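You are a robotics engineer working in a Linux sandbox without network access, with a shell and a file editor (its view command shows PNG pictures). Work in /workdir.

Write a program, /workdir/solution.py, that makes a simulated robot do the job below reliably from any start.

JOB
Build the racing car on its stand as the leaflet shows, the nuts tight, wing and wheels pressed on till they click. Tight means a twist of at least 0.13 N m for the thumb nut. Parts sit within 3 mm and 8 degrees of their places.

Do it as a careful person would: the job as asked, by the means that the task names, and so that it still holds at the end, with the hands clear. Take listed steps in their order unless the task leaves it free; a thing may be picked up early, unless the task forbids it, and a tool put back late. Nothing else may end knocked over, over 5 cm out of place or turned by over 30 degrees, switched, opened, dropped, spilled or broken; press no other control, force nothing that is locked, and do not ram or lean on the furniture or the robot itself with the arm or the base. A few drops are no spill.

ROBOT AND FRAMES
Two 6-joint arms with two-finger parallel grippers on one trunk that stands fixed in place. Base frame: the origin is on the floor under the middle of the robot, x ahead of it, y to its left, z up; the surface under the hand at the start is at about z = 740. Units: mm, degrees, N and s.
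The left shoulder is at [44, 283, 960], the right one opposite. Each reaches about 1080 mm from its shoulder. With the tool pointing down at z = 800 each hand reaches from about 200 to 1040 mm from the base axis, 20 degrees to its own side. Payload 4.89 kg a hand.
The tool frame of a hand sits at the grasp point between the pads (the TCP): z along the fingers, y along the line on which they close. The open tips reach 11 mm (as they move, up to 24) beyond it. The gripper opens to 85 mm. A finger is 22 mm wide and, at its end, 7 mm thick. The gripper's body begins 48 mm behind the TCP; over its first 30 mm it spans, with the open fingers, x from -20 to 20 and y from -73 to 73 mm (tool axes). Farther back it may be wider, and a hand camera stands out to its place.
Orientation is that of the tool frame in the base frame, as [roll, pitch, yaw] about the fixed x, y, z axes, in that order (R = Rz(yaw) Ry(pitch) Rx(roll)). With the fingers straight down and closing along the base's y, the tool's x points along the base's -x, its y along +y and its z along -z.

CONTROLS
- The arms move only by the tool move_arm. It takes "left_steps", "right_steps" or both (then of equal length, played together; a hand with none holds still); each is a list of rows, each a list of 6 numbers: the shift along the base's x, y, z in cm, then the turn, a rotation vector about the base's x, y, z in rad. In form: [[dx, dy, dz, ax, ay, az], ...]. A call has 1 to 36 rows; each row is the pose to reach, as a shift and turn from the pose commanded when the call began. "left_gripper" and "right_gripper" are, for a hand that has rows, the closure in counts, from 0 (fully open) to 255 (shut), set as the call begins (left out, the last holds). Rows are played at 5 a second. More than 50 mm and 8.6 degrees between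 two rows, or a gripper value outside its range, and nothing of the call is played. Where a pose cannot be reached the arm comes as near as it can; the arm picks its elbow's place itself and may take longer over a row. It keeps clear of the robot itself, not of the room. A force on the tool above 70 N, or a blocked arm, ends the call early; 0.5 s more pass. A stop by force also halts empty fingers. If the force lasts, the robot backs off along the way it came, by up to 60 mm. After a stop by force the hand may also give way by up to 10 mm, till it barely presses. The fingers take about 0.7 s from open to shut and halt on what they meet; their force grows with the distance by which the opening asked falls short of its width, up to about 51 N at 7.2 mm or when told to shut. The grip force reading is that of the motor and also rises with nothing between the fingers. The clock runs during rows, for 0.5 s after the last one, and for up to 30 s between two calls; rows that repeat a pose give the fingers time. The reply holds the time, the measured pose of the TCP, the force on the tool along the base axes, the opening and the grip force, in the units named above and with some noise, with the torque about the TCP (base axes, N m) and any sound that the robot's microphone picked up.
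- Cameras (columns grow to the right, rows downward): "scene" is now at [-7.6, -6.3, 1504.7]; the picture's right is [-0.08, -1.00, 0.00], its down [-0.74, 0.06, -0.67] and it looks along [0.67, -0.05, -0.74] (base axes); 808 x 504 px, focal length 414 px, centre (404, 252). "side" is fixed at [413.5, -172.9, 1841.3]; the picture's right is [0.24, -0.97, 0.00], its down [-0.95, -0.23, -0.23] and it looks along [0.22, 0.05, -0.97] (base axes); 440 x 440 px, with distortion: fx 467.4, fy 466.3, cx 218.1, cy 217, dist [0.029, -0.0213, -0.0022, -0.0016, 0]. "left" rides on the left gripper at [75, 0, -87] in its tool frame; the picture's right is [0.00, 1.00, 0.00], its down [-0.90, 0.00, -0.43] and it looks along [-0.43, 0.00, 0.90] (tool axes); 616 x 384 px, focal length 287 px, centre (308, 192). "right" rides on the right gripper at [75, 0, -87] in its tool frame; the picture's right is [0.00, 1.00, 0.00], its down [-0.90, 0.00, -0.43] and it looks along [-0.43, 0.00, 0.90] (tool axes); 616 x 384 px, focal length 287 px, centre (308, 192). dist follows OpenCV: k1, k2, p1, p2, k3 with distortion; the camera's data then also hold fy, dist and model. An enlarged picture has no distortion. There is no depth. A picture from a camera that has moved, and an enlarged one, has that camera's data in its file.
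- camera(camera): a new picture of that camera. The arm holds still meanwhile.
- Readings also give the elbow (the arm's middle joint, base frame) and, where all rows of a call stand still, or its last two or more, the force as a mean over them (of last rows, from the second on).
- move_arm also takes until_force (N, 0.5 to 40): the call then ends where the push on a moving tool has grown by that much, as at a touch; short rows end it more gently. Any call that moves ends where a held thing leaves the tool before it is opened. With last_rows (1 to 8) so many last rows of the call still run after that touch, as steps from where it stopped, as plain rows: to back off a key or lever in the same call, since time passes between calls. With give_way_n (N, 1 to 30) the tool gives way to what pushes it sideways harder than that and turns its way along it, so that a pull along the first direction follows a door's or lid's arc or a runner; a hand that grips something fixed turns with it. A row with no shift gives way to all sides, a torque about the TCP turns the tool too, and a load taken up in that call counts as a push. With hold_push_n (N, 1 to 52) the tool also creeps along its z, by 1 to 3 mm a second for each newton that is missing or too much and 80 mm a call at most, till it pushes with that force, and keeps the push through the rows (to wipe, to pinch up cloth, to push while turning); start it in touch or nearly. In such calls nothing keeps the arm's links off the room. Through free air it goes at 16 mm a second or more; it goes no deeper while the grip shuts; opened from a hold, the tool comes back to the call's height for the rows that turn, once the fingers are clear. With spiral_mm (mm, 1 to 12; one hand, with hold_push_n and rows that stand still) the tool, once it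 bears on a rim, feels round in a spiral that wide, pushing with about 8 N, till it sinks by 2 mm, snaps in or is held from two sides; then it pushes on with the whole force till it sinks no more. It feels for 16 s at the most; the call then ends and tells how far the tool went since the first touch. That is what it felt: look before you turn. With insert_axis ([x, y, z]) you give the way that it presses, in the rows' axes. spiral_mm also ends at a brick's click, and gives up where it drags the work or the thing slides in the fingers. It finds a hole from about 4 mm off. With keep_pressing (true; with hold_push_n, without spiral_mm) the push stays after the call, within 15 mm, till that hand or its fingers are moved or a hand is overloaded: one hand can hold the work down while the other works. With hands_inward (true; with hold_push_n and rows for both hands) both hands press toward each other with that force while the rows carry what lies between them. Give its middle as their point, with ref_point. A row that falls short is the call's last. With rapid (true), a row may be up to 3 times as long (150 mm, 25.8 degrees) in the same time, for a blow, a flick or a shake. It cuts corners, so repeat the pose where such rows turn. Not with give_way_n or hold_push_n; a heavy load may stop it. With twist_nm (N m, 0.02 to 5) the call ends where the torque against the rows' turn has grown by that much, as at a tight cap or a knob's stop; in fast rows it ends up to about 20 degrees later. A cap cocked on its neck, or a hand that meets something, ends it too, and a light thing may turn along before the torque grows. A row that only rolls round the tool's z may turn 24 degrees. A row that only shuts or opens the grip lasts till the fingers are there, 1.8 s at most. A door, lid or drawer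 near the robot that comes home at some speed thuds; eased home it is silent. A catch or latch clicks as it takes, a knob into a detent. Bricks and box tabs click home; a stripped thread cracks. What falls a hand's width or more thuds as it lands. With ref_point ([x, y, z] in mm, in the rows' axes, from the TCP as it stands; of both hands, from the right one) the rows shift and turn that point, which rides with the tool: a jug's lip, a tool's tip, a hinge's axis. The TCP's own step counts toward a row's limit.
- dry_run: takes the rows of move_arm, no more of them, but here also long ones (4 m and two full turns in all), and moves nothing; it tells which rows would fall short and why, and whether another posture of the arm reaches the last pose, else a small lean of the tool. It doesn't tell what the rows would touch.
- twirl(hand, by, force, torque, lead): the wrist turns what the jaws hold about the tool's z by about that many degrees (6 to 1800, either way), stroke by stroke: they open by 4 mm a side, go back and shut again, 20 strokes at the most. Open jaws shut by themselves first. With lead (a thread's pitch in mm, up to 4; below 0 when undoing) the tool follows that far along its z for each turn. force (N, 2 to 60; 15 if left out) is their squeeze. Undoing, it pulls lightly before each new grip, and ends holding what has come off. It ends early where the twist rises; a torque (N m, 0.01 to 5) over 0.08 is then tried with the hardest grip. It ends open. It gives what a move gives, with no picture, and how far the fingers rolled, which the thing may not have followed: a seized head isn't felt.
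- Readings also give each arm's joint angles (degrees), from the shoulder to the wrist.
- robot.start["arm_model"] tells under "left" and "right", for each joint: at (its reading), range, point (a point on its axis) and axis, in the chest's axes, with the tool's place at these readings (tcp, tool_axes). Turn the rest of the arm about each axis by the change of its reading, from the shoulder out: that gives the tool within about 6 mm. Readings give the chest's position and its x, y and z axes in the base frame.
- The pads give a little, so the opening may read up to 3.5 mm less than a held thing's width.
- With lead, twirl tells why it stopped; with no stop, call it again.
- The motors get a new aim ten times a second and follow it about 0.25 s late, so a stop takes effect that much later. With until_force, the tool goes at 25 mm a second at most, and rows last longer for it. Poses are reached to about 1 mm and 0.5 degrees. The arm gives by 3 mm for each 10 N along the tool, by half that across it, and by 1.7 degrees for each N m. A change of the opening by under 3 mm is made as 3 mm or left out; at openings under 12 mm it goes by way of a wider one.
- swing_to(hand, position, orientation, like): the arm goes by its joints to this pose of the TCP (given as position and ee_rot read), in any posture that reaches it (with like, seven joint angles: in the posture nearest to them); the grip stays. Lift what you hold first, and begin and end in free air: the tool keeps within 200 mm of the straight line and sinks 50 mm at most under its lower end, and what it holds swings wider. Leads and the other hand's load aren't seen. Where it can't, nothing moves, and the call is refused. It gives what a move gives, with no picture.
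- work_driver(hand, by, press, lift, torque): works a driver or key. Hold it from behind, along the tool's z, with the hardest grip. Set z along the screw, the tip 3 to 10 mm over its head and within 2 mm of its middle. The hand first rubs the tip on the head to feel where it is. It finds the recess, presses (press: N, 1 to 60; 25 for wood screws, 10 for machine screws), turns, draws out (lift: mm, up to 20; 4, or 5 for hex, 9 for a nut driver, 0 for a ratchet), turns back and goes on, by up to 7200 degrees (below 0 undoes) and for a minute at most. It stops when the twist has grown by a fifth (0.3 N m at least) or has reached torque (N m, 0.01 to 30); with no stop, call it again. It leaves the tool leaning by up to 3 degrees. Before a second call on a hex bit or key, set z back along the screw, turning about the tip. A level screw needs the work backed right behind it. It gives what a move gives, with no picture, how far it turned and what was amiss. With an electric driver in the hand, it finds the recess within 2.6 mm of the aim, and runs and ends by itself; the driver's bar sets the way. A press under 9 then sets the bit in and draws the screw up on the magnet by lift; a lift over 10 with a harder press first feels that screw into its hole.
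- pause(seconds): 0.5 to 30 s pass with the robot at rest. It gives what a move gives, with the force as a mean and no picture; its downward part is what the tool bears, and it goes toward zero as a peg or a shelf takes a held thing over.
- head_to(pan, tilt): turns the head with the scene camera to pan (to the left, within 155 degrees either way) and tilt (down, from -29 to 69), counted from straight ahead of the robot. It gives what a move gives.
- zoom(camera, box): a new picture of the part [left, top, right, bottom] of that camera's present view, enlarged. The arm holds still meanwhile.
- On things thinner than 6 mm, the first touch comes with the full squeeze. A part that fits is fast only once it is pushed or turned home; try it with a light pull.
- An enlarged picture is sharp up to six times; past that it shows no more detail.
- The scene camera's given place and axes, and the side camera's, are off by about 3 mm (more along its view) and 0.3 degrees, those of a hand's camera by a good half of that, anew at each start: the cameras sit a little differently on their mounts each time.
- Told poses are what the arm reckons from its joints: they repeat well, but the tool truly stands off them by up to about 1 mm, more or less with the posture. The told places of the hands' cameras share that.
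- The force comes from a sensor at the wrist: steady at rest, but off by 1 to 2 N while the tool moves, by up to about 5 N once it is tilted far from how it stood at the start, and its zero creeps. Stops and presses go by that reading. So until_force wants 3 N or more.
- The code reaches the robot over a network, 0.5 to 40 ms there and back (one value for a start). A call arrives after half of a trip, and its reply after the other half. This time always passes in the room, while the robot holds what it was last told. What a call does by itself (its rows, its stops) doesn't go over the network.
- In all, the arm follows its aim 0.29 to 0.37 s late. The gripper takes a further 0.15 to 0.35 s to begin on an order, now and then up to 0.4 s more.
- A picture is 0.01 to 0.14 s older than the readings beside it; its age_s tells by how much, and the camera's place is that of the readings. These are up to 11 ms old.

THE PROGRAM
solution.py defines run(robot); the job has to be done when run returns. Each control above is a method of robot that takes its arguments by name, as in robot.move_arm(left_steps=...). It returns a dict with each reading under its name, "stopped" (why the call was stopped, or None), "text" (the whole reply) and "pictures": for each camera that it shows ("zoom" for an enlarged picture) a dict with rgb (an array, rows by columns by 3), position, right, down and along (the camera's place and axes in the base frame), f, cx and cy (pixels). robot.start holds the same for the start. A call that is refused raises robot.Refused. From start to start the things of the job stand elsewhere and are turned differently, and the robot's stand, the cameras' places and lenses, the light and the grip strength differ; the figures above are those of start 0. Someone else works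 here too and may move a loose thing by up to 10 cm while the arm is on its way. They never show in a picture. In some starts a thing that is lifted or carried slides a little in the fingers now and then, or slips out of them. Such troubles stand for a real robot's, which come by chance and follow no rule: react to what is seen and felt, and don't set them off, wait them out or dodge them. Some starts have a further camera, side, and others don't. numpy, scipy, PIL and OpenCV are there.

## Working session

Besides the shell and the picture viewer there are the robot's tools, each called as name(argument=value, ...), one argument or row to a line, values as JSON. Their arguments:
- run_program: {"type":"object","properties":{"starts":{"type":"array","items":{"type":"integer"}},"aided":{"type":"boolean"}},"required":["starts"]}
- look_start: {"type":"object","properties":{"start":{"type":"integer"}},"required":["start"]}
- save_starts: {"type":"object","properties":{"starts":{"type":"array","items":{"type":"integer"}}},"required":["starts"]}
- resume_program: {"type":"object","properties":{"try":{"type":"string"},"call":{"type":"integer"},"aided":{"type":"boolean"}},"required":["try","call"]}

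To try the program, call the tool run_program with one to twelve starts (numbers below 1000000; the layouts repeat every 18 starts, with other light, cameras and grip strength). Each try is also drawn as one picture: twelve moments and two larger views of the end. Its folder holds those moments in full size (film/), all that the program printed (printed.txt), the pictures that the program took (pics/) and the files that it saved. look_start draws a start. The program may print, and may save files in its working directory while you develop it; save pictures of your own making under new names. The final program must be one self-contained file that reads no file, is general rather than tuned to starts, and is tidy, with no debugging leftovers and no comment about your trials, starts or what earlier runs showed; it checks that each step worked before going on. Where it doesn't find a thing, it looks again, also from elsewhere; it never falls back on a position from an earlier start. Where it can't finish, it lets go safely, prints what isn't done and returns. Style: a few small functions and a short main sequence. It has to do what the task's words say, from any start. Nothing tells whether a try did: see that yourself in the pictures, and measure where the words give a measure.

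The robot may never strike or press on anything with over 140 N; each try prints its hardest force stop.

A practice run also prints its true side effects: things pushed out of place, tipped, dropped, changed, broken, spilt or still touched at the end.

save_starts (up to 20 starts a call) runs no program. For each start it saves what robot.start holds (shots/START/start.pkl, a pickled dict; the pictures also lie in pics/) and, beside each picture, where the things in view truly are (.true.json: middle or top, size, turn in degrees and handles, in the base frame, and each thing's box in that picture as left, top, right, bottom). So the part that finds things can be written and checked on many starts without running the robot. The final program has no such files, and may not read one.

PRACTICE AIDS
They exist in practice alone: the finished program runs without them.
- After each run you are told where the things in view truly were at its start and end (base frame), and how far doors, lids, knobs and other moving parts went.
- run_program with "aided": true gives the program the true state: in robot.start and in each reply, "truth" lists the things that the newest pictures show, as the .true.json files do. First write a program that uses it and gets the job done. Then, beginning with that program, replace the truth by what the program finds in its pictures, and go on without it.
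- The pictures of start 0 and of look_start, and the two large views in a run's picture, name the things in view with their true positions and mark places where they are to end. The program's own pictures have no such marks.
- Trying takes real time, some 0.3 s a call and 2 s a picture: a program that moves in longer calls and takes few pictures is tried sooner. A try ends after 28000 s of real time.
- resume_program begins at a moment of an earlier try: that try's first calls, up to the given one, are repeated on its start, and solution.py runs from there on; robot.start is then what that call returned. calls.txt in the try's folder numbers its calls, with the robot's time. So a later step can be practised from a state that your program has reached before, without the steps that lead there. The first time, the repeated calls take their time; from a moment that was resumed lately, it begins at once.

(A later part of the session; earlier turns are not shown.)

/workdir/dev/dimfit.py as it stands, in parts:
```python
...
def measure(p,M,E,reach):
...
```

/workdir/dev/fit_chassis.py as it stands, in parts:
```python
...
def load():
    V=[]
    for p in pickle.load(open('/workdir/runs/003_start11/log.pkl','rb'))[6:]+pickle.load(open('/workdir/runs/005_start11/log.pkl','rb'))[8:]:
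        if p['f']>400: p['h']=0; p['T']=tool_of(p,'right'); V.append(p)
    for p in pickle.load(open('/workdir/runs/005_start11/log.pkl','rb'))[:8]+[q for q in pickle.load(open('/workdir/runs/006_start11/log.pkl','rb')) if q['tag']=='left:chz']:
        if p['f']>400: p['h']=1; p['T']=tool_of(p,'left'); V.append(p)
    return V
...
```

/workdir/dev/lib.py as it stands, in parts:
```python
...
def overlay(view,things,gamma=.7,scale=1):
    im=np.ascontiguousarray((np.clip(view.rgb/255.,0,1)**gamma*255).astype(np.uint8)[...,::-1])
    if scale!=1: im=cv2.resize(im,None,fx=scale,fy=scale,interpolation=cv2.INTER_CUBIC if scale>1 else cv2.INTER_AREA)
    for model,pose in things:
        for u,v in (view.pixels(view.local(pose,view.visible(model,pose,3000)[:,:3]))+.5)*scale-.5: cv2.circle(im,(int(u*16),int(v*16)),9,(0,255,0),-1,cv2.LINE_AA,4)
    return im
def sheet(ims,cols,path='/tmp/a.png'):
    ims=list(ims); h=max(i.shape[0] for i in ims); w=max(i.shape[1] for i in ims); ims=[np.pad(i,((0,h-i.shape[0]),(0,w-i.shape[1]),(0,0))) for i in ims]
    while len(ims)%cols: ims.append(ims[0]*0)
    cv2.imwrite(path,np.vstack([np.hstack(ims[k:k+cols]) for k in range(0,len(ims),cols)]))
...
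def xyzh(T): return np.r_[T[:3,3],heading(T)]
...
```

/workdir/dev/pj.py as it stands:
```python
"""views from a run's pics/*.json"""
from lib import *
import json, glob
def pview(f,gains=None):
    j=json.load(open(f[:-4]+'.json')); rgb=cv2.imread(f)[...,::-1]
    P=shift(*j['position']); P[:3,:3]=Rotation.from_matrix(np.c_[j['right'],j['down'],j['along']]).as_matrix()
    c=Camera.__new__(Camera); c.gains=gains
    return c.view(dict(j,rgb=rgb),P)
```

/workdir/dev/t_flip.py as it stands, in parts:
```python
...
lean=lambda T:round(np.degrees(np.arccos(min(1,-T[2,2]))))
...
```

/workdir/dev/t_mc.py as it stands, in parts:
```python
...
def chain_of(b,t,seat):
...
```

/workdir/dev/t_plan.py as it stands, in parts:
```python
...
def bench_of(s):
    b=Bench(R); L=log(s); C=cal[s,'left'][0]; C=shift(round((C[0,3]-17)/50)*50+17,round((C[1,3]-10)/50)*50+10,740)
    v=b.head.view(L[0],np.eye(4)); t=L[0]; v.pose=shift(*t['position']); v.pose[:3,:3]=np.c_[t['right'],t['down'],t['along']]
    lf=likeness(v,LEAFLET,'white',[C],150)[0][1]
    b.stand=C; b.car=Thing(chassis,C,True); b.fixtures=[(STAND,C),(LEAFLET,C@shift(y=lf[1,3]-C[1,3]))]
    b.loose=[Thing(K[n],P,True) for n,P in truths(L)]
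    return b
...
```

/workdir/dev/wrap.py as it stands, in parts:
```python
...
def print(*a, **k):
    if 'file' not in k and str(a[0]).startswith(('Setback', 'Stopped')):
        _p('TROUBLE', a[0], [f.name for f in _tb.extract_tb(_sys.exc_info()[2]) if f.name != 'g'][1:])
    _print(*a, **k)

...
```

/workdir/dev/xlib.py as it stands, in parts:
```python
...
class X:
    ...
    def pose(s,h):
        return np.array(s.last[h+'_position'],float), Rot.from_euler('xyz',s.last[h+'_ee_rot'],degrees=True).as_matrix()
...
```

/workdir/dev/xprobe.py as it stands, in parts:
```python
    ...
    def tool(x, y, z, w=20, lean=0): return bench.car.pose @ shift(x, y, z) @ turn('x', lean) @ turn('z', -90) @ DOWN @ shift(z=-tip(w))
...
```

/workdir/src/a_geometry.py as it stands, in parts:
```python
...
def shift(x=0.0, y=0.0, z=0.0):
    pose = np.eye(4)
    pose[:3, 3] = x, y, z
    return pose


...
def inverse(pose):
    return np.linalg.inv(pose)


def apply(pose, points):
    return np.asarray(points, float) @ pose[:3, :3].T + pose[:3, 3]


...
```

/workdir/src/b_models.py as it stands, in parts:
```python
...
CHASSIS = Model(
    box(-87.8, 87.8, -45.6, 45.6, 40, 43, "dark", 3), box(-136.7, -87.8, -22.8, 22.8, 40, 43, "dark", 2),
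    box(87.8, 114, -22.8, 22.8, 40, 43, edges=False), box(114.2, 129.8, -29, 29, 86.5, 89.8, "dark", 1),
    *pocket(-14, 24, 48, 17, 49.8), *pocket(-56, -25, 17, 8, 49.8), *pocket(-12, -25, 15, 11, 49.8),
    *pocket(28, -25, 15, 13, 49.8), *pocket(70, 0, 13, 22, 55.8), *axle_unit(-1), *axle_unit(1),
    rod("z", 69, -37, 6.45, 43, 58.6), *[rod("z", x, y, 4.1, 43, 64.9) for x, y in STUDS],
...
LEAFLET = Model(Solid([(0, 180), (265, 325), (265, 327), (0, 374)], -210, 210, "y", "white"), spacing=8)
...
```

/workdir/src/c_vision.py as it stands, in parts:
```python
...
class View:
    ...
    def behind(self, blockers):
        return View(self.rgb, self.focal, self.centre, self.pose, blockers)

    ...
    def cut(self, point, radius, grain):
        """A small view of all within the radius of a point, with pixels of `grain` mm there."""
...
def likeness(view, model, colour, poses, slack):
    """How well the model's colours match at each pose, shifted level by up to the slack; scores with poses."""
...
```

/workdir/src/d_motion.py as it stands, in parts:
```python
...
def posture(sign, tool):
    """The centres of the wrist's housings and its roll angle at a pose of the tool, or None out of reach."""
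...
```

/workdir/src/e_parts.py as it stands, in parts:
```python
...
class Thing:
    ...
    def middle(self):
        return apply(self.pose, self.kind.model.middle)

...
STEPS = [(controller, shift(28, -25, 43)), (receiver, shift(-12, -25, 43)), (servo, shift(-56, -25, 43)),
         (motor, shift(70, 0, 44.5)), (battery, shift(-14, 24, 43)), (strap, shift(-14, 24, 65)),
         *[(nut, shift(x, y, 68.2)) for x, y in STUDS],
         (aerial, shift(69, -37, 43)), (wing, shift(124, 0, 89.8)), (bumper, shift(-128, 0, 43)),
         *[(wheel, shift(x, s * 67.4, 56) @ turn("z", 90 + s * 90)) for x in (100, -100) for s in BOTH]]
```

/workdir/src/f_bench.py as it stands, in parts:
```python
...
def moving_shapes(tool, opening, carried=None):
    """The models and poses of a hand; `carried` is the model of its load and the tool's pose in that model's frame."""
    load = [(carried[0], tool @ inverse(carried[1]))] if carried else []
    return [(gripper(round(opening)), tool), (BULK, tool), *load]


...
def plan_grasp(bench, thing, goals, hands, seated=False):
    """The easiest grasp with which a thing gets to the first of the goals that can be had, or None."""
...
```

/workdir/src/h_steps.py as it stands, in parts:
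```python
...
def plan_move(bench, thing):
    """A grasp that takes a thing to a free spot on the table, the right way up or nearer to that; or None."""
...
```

View /tmp/m1.png

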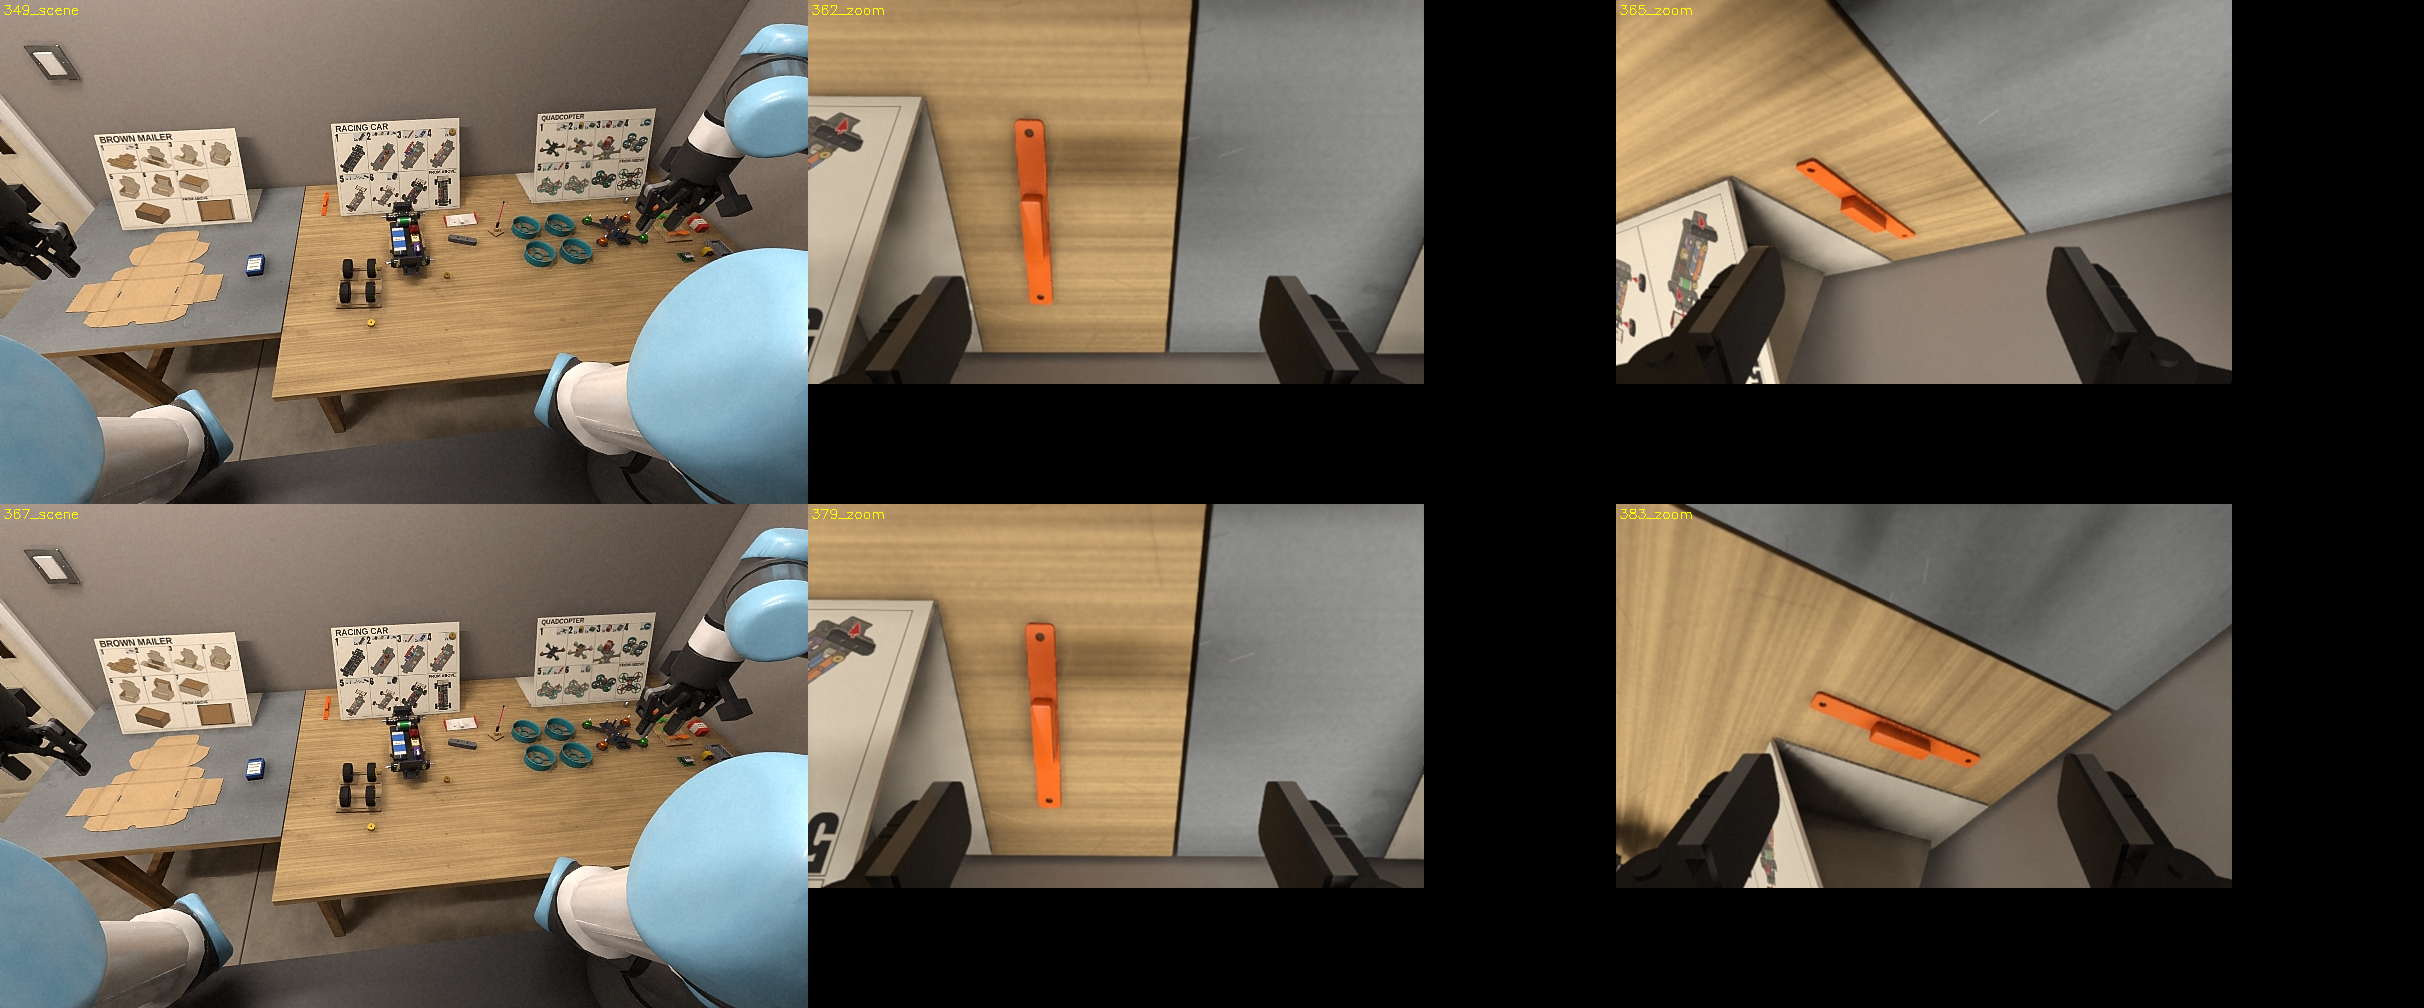

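```bash
cd /workdir/dev && cat t_plan.py; grep -n "BULK\|def gripper" -A7 ../src/b_models.py | head -70; cat lib.py | head -40
```

```text
from lib import *
class R:
    start=pickle.load(open('../shots/0/start.pkl','rb'))
K=dict(zip(TR,(controller,receiver,servo,motor,battery,strap,nut,aerial,wing,bumper,wheel)))
cal=pickle.load(open('cal2.pkl','rb'))
def bench_of(s):
    b=Bench(R); L=log(s); C=cal[s,'left'][0]; C=shift(round((C[0,3]-17)/50)*50+17,round((C[1,3]-10)/50)*50+10,740)
    v=b.head.view(L[0],np.eye(4)); t=L[0]; v.pose=shift(*t['position']); v.pose[:3,:3]=np.c_[t['right'],t['down'],t['along']]
    lf=likeness(v,LEAFLET,'white',[C],150)[0][1]
    b.stand=C; b.car=Thing(chassis,C,True); b.fixtures=[(STAND,C),(LEAFLET,C@shift(y=lf[1,3]-C[1,3]))]
    b.loose=[Thing(K[n],P,True) for n,P in truths(L)]
    return b
if __name__=='__main__':
  for s in map(int,sys.argv[1:]):
    b=bench_of(s); out=[]; t0=time.time()
    for kind,seats in STEPS:
        for seat in [seats]:
            hands=b.hands if kind is not wheel else [b.hands[int(seat[1,3]<0)]]
            T=[t for t in b.loose if t.kind is kind]; G=[(t,plan_grasp(b,t,[b.car.pose@seat],hands,True)) for t in T]
            ok=[(strain(g.hand,g.tool),i) for i,(t,g) in enumerate(G) if g]
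            if ok:
                t,g=G[min(ok)[1]]; lean=lambda T:round(np.degrees(np.arccos(min(1,-T[2,2]))))
                a,c=lean(g.tool),lean(g.goal@g.hold)
                if a or c: out.append(f'{kind.name}:{g.hand.side[0]}{a}/{c}')
            elif T:
                t=T[0]; g=plan_grasp(b,t,[shift(b.stand[0,3]-dx,b.stand[1,3]-20,740)@turn('z',y)@kind.rests[bool(kind.holder)][0] for y in(0,90,180,-90) for dx in(240,300)],b.hands)
                out.append(f'**{kind.name}:'+(f'move{g.hand.side[0]}{round(np.degrees(np.arccos(min(1,-g.tool[2,2]))))}' if g else 'BURIED'))
            else: continue
            b.loose.remove(t); b.fixtures+=t.holder(); b.fitted.append((kind,seat))
    print(s,b.stand[:2,3],' '.join(out),round(time.time()-t0),flush=True)
88:BULK = Model(box(40, 102, -24, 24, -125, -76), box(-58, -30, -21, 21, -127, -77), rod("z", 0, 0, 44, -305, -96))
89-
90-
91-def tip(opening):
92-    """How far the finger tips reach beyond the tool's origin."""
93-    return np.sqrt(57.5 ** 2 - (opening / 2 - 5.5) ** 2) - 33
94-
95-
--
97:def gripper(opening):
98-    inner, end, shut = opening / 2, tip(opening), 1 - opening / WIDEST
99-    knuckle = (70 - 8 * shut ** 2, -92 + 25 * shut)
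100-    solids = [Solid([(-20, -48), (20, -48), (43, -80), (43, -100), (-43, -100), (-43, -80)], -20, 20, "x"),
101-              rod("z", 0, 0, 38, -205, -98), box(-54, -30, -17, 17, -123, -81), box(30, 70, -6, 6, -127, -100)]
102-    for s in BOTH:
103-        links = [(inner, end - 38), (inner + 13, end - 37), (inner + 31, end - 44), (knuckle[0] + 1, knuckle[1] + 4),
104-                 (knuckle[0] - 5, knuckle[1] - 5), (14, -86), (8, -80)]
"""loads src files (letters) into this namespace + helpers for logged pictures"""
import glob as _g, os as _o, pickle, sys, time
for _f in sorted(_g.glob('/workdir/src/?_*.py')): exec(compile(open(_f).read(),_f,'exec'))
np.set_printoptions(suppress=True,linewidth=170,precision=2)
def log(s): return pickle.load(open([f for r in ('009','010','011') for f in _g.glob(f'/workdir/runs/{r}_start{s}/log.pkl')][-1],'rb'))
def overlay(view,things,gamma=.7,scale=1):
    im=np.ascontiguousarray((np.clip(view.rgb/255.,0,1)**gamma*255).astype(np.uint8)[...,::-1])
    if scale!=1: im=cv2.resize(im,None,fx=scale,fy=scale,interpolation=cv2.INTER_CUBIC if scale>1 else cv2.INTER_AREA)
    for model,pose in things:
        for u,v in (view.pixels(view.local(pose,view.visible(model,pose,3000)[:,:3]))+.5)*scale-.5: cv2.circle(im,(int(u*16),int(v*16)),9,(0,255,0),-1,cv2.LINE_AA,4)
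    return im
def sheet(ims,cols,path='/tmp/a.png'):
    ims=list(ims); h=max(i.shape[0] for i in ims); w=max(i.shape[1] for i in ims); ims=[np.pad(i,((0,h-i.shape[0]),(0,w-i.shape[1]),(0,0))) for i in ims]
    while len(ims)%cols: ims.append(ims[0]*0)
    cv2.imwrite(path,np.vstack([np.hstack(ims[k:k+cols]) for k in range(0,len(ims),cols)]))
def six(T): return np.r_[T[:3,3],np.degrees(Rotation.from_matrix(T[:3,:3]).as_rotvec())]
def xyzh(T): return np.r_[T[:3,3],heading(T)]
PAL=dict(wood=(90,130,160),yellow=(0,255,255),orange=(0,128,255),red=(0,0,255),pink=(200,100,255),purple=(200,0,140),blue=(255,60,0),green=(0,200,0),white=(255,255,255),grey=(130,130,130),dark=(0,0,0))
def classes(view):
    im=np.zeros((*view.rgb.shape[:2],3),np.uint8); im[:]=(200,200,0)
    for k,c in PAL.items(): im[coloured(view.rgb,k)]=c
    return im
TR={'finned controller':(CONTROLLER,'red',180,90,0),'small receiver':(RECEIVER,'yellow',360,90,0),'steering servo':(SERVO,'purple',360,90,3),'car motor':(MOTOR,'green',180,90,0),'car battery':(BATTERY,'blue',180,90,0),'battery strap':(STRAP,'orange',180,90,0),'thumb nut':(NUT,'yellow',10,0,0),'aerial tube':(AERIAL,'pink',10,0,0),'rear wing':(WING,'white',360,90,-6),'front bumper':(BUMPER,'grey',180,90,0),'racing wheel':(WHEEL,'dark',360,180,0)}
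def truths(L):
    T=[]
    for p in L:
        for t in p['truth'] or []:
            if t['name'] in TR and not any(n==t['name'] and np.linalg.norm(P[:2,3]-t['centre'][:2])<15 for n,P in T):
                _,_,_,dy,dx=TR[t['name']]; z={'racing wheel':776,'aerial tube':748}.get(t['name'],740)
                T.append((t['name'],shift(*t['centre'][:2],z)@turn('z',t['yaw']+dy)@shift(dx)))
    return T
```

```bash
cd /workdir/dev && sed -i 's/b.fixtures=\[(STAND,C),(LEAFLET,C@shift(y=lf\[1,3\]-C\[1,3\]))\]/b.fixtures=[(STAND,C),(LEAFLET,C@shift(y=lf[1,3]-C[1,3])),(BACKDROP,C)]/' t_plan.py && cat > t_back.py <<'E'
import sys; sys.argv=[sys.argv[0],'0','0']
from t_mc import *
for s in range(18):
    b=bench_of(s); print(s,b.stand[:2,3],'leaf',round(b.fixtures[1][1][1,3]-b.stand[1,3]),[(t.kind.name,*(t.middle-b.stand[:3,3])[:2].round().astype(int).tolist()) for t in b.loose if t.middle[0]-b.stand[0,3]>110])
b=bench_of(11); t=[t for t in b.loose if t.kind is strap][0]; b.loose=[t]; b.fitted=STEPS[:5]
print(xyzh(t.pose))
for fx in (b.fixtures,b.fixtures[:2]):
    b.fixtures=fx; p=t.pose
    for g in (plan_grasp(b,t,[b.car.pose@STEPS[5][1]],b.hands,True),plan_move(b,t)):
        if g: print(g.hand.side,lean(g.tool),g.tool[:3,2],g.tool[:3,0],g.tool[:3,3],posture(g.hand.sign,g.tool),max(apply(P,m.corners)[:,0].max() for m,P in moving_shapes(g.tool,g.width))-b.stand[0,3])
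        else: print(None)
    print(chain_of(b,t,STEPS[5][1])); t.pose=p
E
OMP_NUM_THREADS=1 PYTHONPATH=.:$PYTHONPATH python3 t_back.py
```

```text
0 [717. -90.] leaf 12 [('servo', 138, -302)]
1 [617.  10.] leaf 6 [('battery', 112, 106), ('strap', 136, -27)]
2 [617. -40.] leaf 48 [('servo', 257, -259)]
3 [617. -40.] leaf 112 [('motor', 218, -231)]
4 [767.  60.] leaf 0 [('receiver', 114, 16), ('wing', 137, -92)]
5 [667.  10.] leaf 0 [('battery', 171, 277), ('thumb nut', 113, -57)]
6 [767. -40.] leaf 30 [('battery', 156, 330), ('thumb nut', 232, -249)]
7 [667. -90.] leaf 41 [('motor', 121, 138), ('wing', 114, -168)]
8 [617. 110.] leaf 5 [('battery', 114, 232), ('strap', 206, 296), ('wing', 131, -282)]
9 [717.  10.] leaf 0 [('thumb nut', 128, -270)]
10 [667. -40.] leaf 112 [('bumper', 249, -164)]
11 [717. -90.] leaf 6 [('battery', 118, 227), ('controller', 113, 108), ('strap', 260, 268), ('wing', 116, -199), ('thumb nut', 115, -12)]
12 [767.  60.] leaf 6 [('receiver', 135, -67)]
13 [667.  60.] leaf 39 [('wing', 131, -270)]
14 [717. -40.] leaf 12 [('servo', 113, -106), ('wing', 238, -301)]
15 [617. -40.] leaf -27 [('battery', 285, 274)]
16 [617.  60.] leaf -43 [('battery', 123, 293)]
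17 [667. -90.] leaf -6 [('strap', 153, 244)]
[977. 178. 740.  -2.]
left 45 [ 0.71 -0.02 -0.71] [-0.71  0.02 -0.71] [946.63 179.06 769.88] (array([[775.62, 185.03, 941.  ],
       [705.4 , 194.81, 870.48],
       [723.88, 327.53, 870.48]]), np.float64(-4.200180389926107)) 255.19089234753028
left 45 [ 0.71 -0.02 -0.71] [-0.71  0.02 -0.71] [946.63 179.06 769.88] (array([[775.62, 185.03, 941.  ],
       [705.4 , 194.81, 870.48],
       [723.88, 327.53, 870.48]]), np.float64(-4.200180389926107)) 255.19089234753028
OK45/45p22
left 45 [ 0.71 -0.02 -0.71] [-0.71  0.02 -0.71] [946.63 179.06 769.88] (array([[775.62, 185.03, 941.  ],
       [705.4 , 194.81, 870.48],
       [723.88, 327.53, 870.48]]), np.float64(-4.200180389926107)) 255.19089234753028
left 45 [ 0.71 -0.02 -0.71] [-0.71  0.02 -0.71] [946.63 179.06 769.88] (array([[775.62, 185.03, 941.  ],
       [705.4 , 194.81, 870.48],
       [723.88, 327.53, 870.48]]), np.float64(-4.200180389926107)) 255.19089234753028
OK45/45p22
```

```bash
cd /workdir/dev && cat > t_back2.py <<'E'
import sys; sys.argv=[sys.argv[0],'0','0']
from t_mc import *
from pj import pview
def ground(v,u,w,z=740):
    d=v.pose[:3,:3]@np.array([(u-v.centre[0])/v.focal,(w-v.centre[1])/v.focal,1]); return v.pose[:3,3]+d*(z-v.pose[2,3])/d[2]
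v=pview('../runs/078_start155/pics/362_zoom.png'); print(vars(v).keys())
try: print('leaflet corner',ground(v,921-808,97),'back',ground(v,982-808,351),'table edge',ground(v,1197-808,0),ground(v,1165-808,351))
except Exception as e: print(e)
for off in (0,3,6,9,12,15,20):
  for y in (178,168):
    b=bench_of(11); t=[t for t in b.loose if t.kind is strap][0]; b.loose=[t]; b.fitted=STEPS[:5]
    b.fixtures[1]=(LEAFLET,b.stand@shift(y=off)); t.pose=shift(y=y-178)@t.pose
    print(off,y,chain_of(b,t,STEPS[5][1]),flush=True)
E
OMP_NUM_THREADS=1 PYTHONPATH=.:$PYTHONPATH python3 t_back2.py; sed -n 75,181p ../src/d_motion.py; cat xdrag.py
```

```text
dict_keys(['rgb', 'focal', 'centre', 'pose', 'blockers', 'size'])
leaflet corner [898.42 115.53 740.  ] back [1090.55  116.4   740.  ] table edge [851.93 258.4  740.  ] [1090.28  255.89  740.  ]
0 178 OK30/30p17
0 168 DRAG20[-22.  39.] 0s OK0/0p21
3 178 OK45/45p21
3 168 DRAG20[-22.  39.] 0s OK0/0p21
6 178 OK45/45p22
6 168 DRAG20[-22.  39.] 0s OK0/0p21
9 178 OK45/45p22
9 168 DRAG20[-22.  39.] 0s OK0/0p21
12 178 DRAG20[-22.  39.] 0s OK0/0p21
12 168 DRAG20[-22.  39.] 0s OK0/0p21
15 178 DRAG20[-22.  39.] 0s OK0/0p21
15 168 DRAG20[-22.  39.] 0s OK0/0p21
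20 178 DRAG20[-22.  39.] 0s OK0/0p21
20 168 DRAG20[-22.  39.] 0s OK0/0p27
    """

    def __init__(self, robot, side):
        self.robot, self.side, self.sign = robot, side, 1 if side == "left" else -1
        self.camera, self.mount = Camera(robot, side), CAMERA
        self.load = self.hold = self.width = self.way_out = self.idle_force = None
        self.clicked = False
        self.read(robot.start)
        self.aim = self.pose

    def read(self, reply):
        self.pose = shift(*reply[self.side + "_position"]) @ turn("xyz", reply[self.side + "_ee_rot"])
        self.opening = reply[self.side + "_opening"]
        self.force = np.array(reply.get(self.side + "_mean force", reply[self.side + "_contact_force"]))
        self.clicked |= any(sound in str(reply.get("heard")) for sound in ("snap", "click"))
        if reply.get("stopped"):
            self.aim = self.pose

    def holds(self):
        return self.width - min(7, self.width / 2) < self.opening < self.width + 3

    def check_load(self, reply):
        if self.load and ("left the tool" in (reply["stopped"] or "") or not self.holds()):
            raise Trouble(f"the {self.load.kind.name} slipped out of the fingers")

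    def follow(self, poses, opening=None):
        """Moves through poses in free air, and corrects the last one if need be."""
        for _ in range(2):
            reply = play(self.robot, {self: poses + poses[-1:]}, opening)
            self.check_load(reply)
            distance, angle = apart(self.pose, poses[-1])
            if reply["stopped"] or distance > 3 and np.linalg.norm(self.force) > 9:
                raise Trouble(f"the {self.side} arm met something")
            if distance < 3 and angle < 2:
                return
            self.aim = self.pose
            poses = self.line(poses[-1], 10)
        raise Trouble(f"the {self.side} arm did not arrive")

    def line(self, goal, step):
        poses = straight(self.sign, self.aim, goal, step)
        if poses is None:
            raise Trouble(f"the {self.side} arm cannot reach that far")
        return poses

    def move(self, goal, step=20):
        self.follow(self.line(goal, step))

    def steer(self, goal):
        """Moves the open fingers about a thing that stays between them."""
        play(self.robot, {self: self.line(goal, 5) + [goal]})

    def feel(self, goal, force, step):
        """Moves gently to the goal; returns whether it touched something on the way."""
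        start, way = self.aim, unit(gap(self.aim, goal)[0])
        reply = play(self.robot, {self: self.line(goal, step)}, until_force=force)
        self.check_load(reply)
        if "on the row's line" in (reply["stopped"] or ""):
            self.aim = shift(*way * (way @ gap(start, self.pose)[0])) @ start
        return bool(reply["stopped"])

    def bring(self, goal, way):
        """Lines the load up with a pose near by, as seen along a way.

        The tool goes in steps of about a millimetre; what is left over is made up for by a slight tilt.
        """
        self.move(goal @ self.hold, 5)
        for _ in range(3):
            here = self.carried().pose
            miss = np.cross(way, np.cross(gap(here, goal)[0], way))
            steps, axis = np.where(np.abs(miss) > 0.8, miss, 0), self.pose[:3, 2]
            lever = axis @ gap(self.pose, here)[0]
            tilt = np.cross(axis, miss - steps) / lever
            if not steps.any() and np.linalg.norm(tilt) < max(0.2 / lever, 0.005):
                return
            self.move(shift(*steps) @ self.aim @ nudge([0, 0, 0, *tilt @ self.aim[:3, :3]]))

    def grip(self, opening):
        play(self.robot, {self: [self.aim] * 5}, opening)

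    def draw_back(self):
        if self.way_out is not None:
            self.move(self.way_out)
            self.way_out = None

    def look(self, *frames):
        """Lets the arm settle and takes a view for each frame of points, a whole picture for None."""
        self.read(self.robot.pause(seconds=0.5))
        if max(apart(self.aim, self.pose)) > 1.2:
            self.aim = self.pose
        return [self.camera.snap(self.pose @ self.mount, points) for points in frames]

    def calibrate(self):
        """Finds how the camera sits on its mount from where it sees the finger tips."""
        sights = []
        for opening in (12, 40, 85):
            self.grip(opening)
            view, = self.look(apply(self.pose, np.vstack([pads(85).corners, pads(12).corners])))
            sights.append((view, pads(self.opening), self.pose, False))
        self.mount = self.mount @ align(sights, self.pose, (0,) * 6, (2, 2, 3, 0.12, 0.15, 0.15))[1]

    def carried(self):
        return Thing(self.load.kind, self.pose @ inverse(self.hold))

    def shapes(self):
        carried = [(self.load.kind.model, self.carried().pose)] if self.load else []
        return [(gripper(round(self.opening)), self.pose), *carried]

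# ---- experiment: drags each of some parts once
def clear_stand(bench):
    survey(bench, 0)
    for kind in (nut, motor, receiver, bumper, strap, battery):
        for t in [t for t in bench.loose if t.kind is kind][:1]:
            before = t.middle
            try:
                if drag(bench, t):
                    want = t.middle; inspect(bench)
                    _p('DRAGGED', kind.name, 'wanted', want - before, 'got', t.middle - before, t.sure)
            except Trouble as e:
                _p('DRAG TROUBLE', kind.name, e); recover(bench)
    raise Hopeless('experiment over')
```

```bash
cd /workdir/dev && grep -h "DRAG" ../runs/056_*/*.txt | head -14; cat t_leaf.py; sed -n '/^def align/,/^def verdict/p' ../src/c_vision.py
```

```text
[97 151s] DRAGGED thumb nut wanted [-42.29  15.39   0.  ] got [-38.67  12.24  -0.  ] True
[113 181s] DRAGGED motor wanted [45.  0.  0.] got [43.27 -0.11  0.  ] True
[127 208s] DRAGGED receiver wanted [-42.29 -15.39   0.  ] got [-41.26 -15.09   0.  ] True
[142 236s] DRAGGED bumper wanted [42.29 15.39  0.  ] got [40.68 15.35  0.  ] True
[157 267s] DRAGGED strap wanted [-42.29 -15.39   0.  ] got [-43.31 -16.48   0.  ] True
[174 306s] DRAGGED battery wanted [-34.47  28.93   0.  ] got [-33.45  30.58  -0.  ] True
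[89 143s] DRAG TROUBLE thumb nut the left arm met something
[113 185s] DRAGGED motor wanted [-34.47 -28.93   0.  ] got [-33.86 -28.4   -0.  ] True
[128 218s] DRAGGED receiver wanted [-34.47 -28.93   0.  ] got [-35.12 -29.49   0.  ] True
[142 247s] DRAGGED bumper wanted [-34.47 -28.93   0.  ] got [-34.89 -29.69  -0.  ] True
[156 274s] DRAGGED strap wanted [22.5  38.97  0.  ] got [21.26 38.99  0.  ] True
[173 310s] DRAGGED battery wanted [-7.81 44.32  0.  ] got [13.75 -7.88  0.  ] True
import sys; sys.argv=[sys.argv[0],'nothing']
from t_flip import *
b=bench_of(11); print(b.stand[:2,3], b.fixtures[1][1][:2,3])
for n in (11,14):
  for y,yaw in ((2,1),(-90,1),(-60,25),(100,-10),(-90,90),(-200,60)):
    for ri in (1,2,3):
        b=bench_of(11); b.fitted=STEPS[:n]; x=878 if ri==1 and yaw<50 else 868
        t=Thing(wheel,shift(x,y,740)@turn('z',yaw)@wheel.rests[ri][0],True); b.loose=[t]; seat=STEPS[n][1]; t0=time.time()
        hands=[h for h in b.hands if h.sign*seat[1,3]>0]; out=''
        if g:=plan_grasp(b,t,[b.car.pose@seat],hands,True): out=f'OK{lean(g.tool)}/{lean(g.goal@g.hold)}'
        elif ri>1 and (h:=plan_handover(b,t,b.car.pose@seat,hands,(b.stand[0,3]-220,0,860))): out='OVER'
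        elif g:=plan_move(b,t): out=f'move {lean(g.tool)}/{lean(g.goal@g.hold)} {apply(g.hold,(0,0,tip(g.width))).round()}'
        else: out='STUCK'
        print(n,y,yaw,ri,out,round(time.time()-t0),flush=True)
def align(sights, pivot, spread, mount_spread=(0,) * 6):
    """Moves a thing until its edges lie on those in the pictures.

    A sight is a view, a model, its pose and whether it moves with the thing. The spreads say how far the thing may be
    off along and about the pivot's axes, and the camera on its mount (mm, degrees). Gives the thing's motion in the
    base frame, the mount's correction, and the share of the edges that were found.
    """
    spread = np.maximum(np.r_[spread, mount_spread], 1e-3) * np.tile(np.repeat([1, np.pi / 180], 3), 2)
    widest = 2 * max(spread[:3].max(), spread[6:9].max(), 1)
    state, share = np.zeros(12), 0.0
    for stage, reach in enumerate((widest, widest / 2, 1.4, 0.9, 0.6)):
        rows = edge_rows(sights, pivot, pivot @ nudge(state[:6]) @ inverse(pivot), nudge(state[6:]), reach)
        if not rows:
            break
        slopes, grain, places, weights = rows
        step = best_guess(slopes, grain, weights, spread) if stage == 0 else np.zeros(12)
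        for width in np.geomspace(0.25 * reach, 0.15 * reach, 5):
            width = np.maximum(width, 0.8 * grain)
            miss = places * grain[:, None] - (slopes @ step)[:, None]
            pull = weights * np.exp(-0.5 * (miss / width[:, None]) ** 2)
            total = pull.sum(1)
            weighted = slopes.T * total / (total + 0.15) / width ** 2 / 8
            step += np.linalg.solve(weighted @ slopes + np.diag(spread ** -2),
                                    weighted @ ((pull * miss).sum(1) / (total + 1e-9)) - (state + step) / spread ** 2)
        state, share = state + step, np.minimum(total, 1).mean()
    return pivot @ nudge(state[:6]) @ inverse(pivot), nudge(state[6:]), share


def measure(views, model, pose, spread, pivot=None):
    """The pose of a thing that is roughly known, and the share of its edges that were found."""
    pivot = shift(*apply(pose, model.middle)) if pivot is None else pivot
    motion, _, share = align([(view, model, pose, True) for view in views], pivot, spread)
    return motion @ pose, share


def likeness(view, model, colour, poses, slack):
    """How well the model's colours match at each pose, shifted level by up to the slack; scores with poses."""
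    grain = max(0.8, model.reach / 45)
    middle = apply(poses[0], model.middle)
    patch = view.cut(middle, model.reach + 6 + slack, grain)
    names = list(dict.fromkeys([colour] + [solid.colour for solid in model.solids if solid.colour]))
    inks = {name: number + 1 for number, name in enumerate(names)}
    hidden = patch.behind(shape for shape in view.blockers if shape[0] is not LEAFLET).hidden(middle[2])
    masks = np.float32(np.dstack([np.where(hidden, 0.3, coloured(patch.rgb, name)) for name in names]))
    border, found = int(slack / grain), []
    for pose in poses:
        drawn = patch.paint(model, pose, np.zeros(masks.shape[:2], np.uint8), lambda solid: inks.get(solid.colour))
        areas = np.float32(drawn[..., None] == np.arange(1, len(names) + 1))
        roots = np.sqrt(areas.sum((0, 1)) + 10)
        template = areas / roots / (areas.sum((0, 1)) / roots + 1e-6).sum()
        ring = (cv2.dilate(drawn, np.ones((9, 9))) > 0) & (cv2.dilate(drawn, np.ones((3, 3))) == 0)
        template[..., 0] -= 0.7 * ring / max(ring.sum(), 1)
        template = template[border:len(template) - border, border:len(template) - border]
        _, score, _, spot = cv2.minMaxLoc(cv2.matchTemplate(masks, np.float32(template), cv2.TM_CCORR))
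        pixel = patch.pixels(patch.local(pose, model.middle)) + spot - border
        ray = patch.pose[:3, :3] @ np.r_[(pixel - patch.centre) / patch.focal, 1]
        start, eye = apply(pose, model.middle), patch.pose[:3, 3]
        found.append((score, shift(*eye + ray * (start[2] - eye[2]) / ray[2] - start) @ pose))
    return found


def ranked(matches):
    """Scores with what they belong to, the best first."""
    return sorted(matches, key=lambda match: -match[0])


TABLE = 740.0
TABLE_GRID = np.stack(np.meshgrid(np.arange(200.0, 1150, 3), np.arange(-660.0, 660, 3), TABLE), -1)[:, :, 0]


def colour_spots(view, colour, height, size, most):
    """Points at a height over the table where a colour stands out most from its surroundings, at least `size` apart."""
    points = TABLE_GRID + (0, 0, height)
    mask = view.from_above(coloured(view.rgb, colour), points)
    amount = cv2.GaussianBlur(mask, (0, 0), size / 9) - cv2.blur(mask, (size, size))
    spots = []
    while len(spots) < most and amount.max() > 0.06:
        spots.append(points[np.unravel_index(amount.argmax(), amount.shape)])
        amount[np.linalg.norm(points - spots[-1], axis=2) < size] = 0
    return spots


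def verdict(views, model, colour, pose, spread=(2, 2, 0, 0, 0, 4)):
```

```bash
cd /workdir/dev && cat > t_leaf2.py <<'E'
from lib import *
from pj import pview
import glob,re,collections,lib
cal=pickle.load(open('cal2.pkl','rb')); R=collections.defaultdict(list); ims=[]
def scenes():
  for d in sorted(glob.glob('../runs/0[5-9]*_start*')):
    s=int(d.split('start')[1]); fs=[f for f in sorted(glob.glob(d+'/pics/00[1-9]_scene.png'))]
    if not fs or s<110: continue
    C=cal[s%18,'left'][0]; C=shift(round((C[0,3]-17)/50)*50+17,round((C[1,3]-10)/50)*50+10,740)
    scene=pview(fs[0]); seen=measure([scene],CHASSIS,C,(5,5,0,0,0,.3))[0]; scene.pose=C@inverse(seen)@scene.pose
    yield s,C,scene
if __name__=='__main__':
  for s,C,scene in scenes():
    l=likeness(scene.behind([(CHASSIS,C)]),LEAFLET,'white',[C],150)[0][1]; l=C@shift(y=(inverse(C)@l)[1,3])
    m=measure([scene],LEAFLET,l,(0,15,0,0,0,0))[0]
    R[s%18].append(f'{s}:{l[1,3]-C[1,3]:.0f}>{m[1,3]-C[1,3]:.0f}')
    if s in(155,147,159,152): ims.append(overlay(scene.cut(apply(m,LEAFLET.middle),300,.8),[(LEAFLET,m)]))
  for k in sorted(R): print(k,*dict.fromkeys(R[k]))
  sheet(ims,2)
E
OMP_NUM_THREADS=1 PYTHONPATH=.:$PYTHONPATH python3 t_leaf2.py
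```

```text
0 144:6>1
1 145:0>-0
2 146:42>40
3 147:106>101
4 148:5>-0
5 149:0>-1
6 150:36>32
7 151:41>43
8 152:3>-0
9 135:5>0 153:44>45
10 136:112>111 154:106>110
11 137:-0>-0 155:45>45
12 138:-0>-2 156:-0>-2
13 139:39>37
14 140:12>12
15 141:-17>-21 159:-17>-24
16 142:-37>-35 160:-37>-36
```

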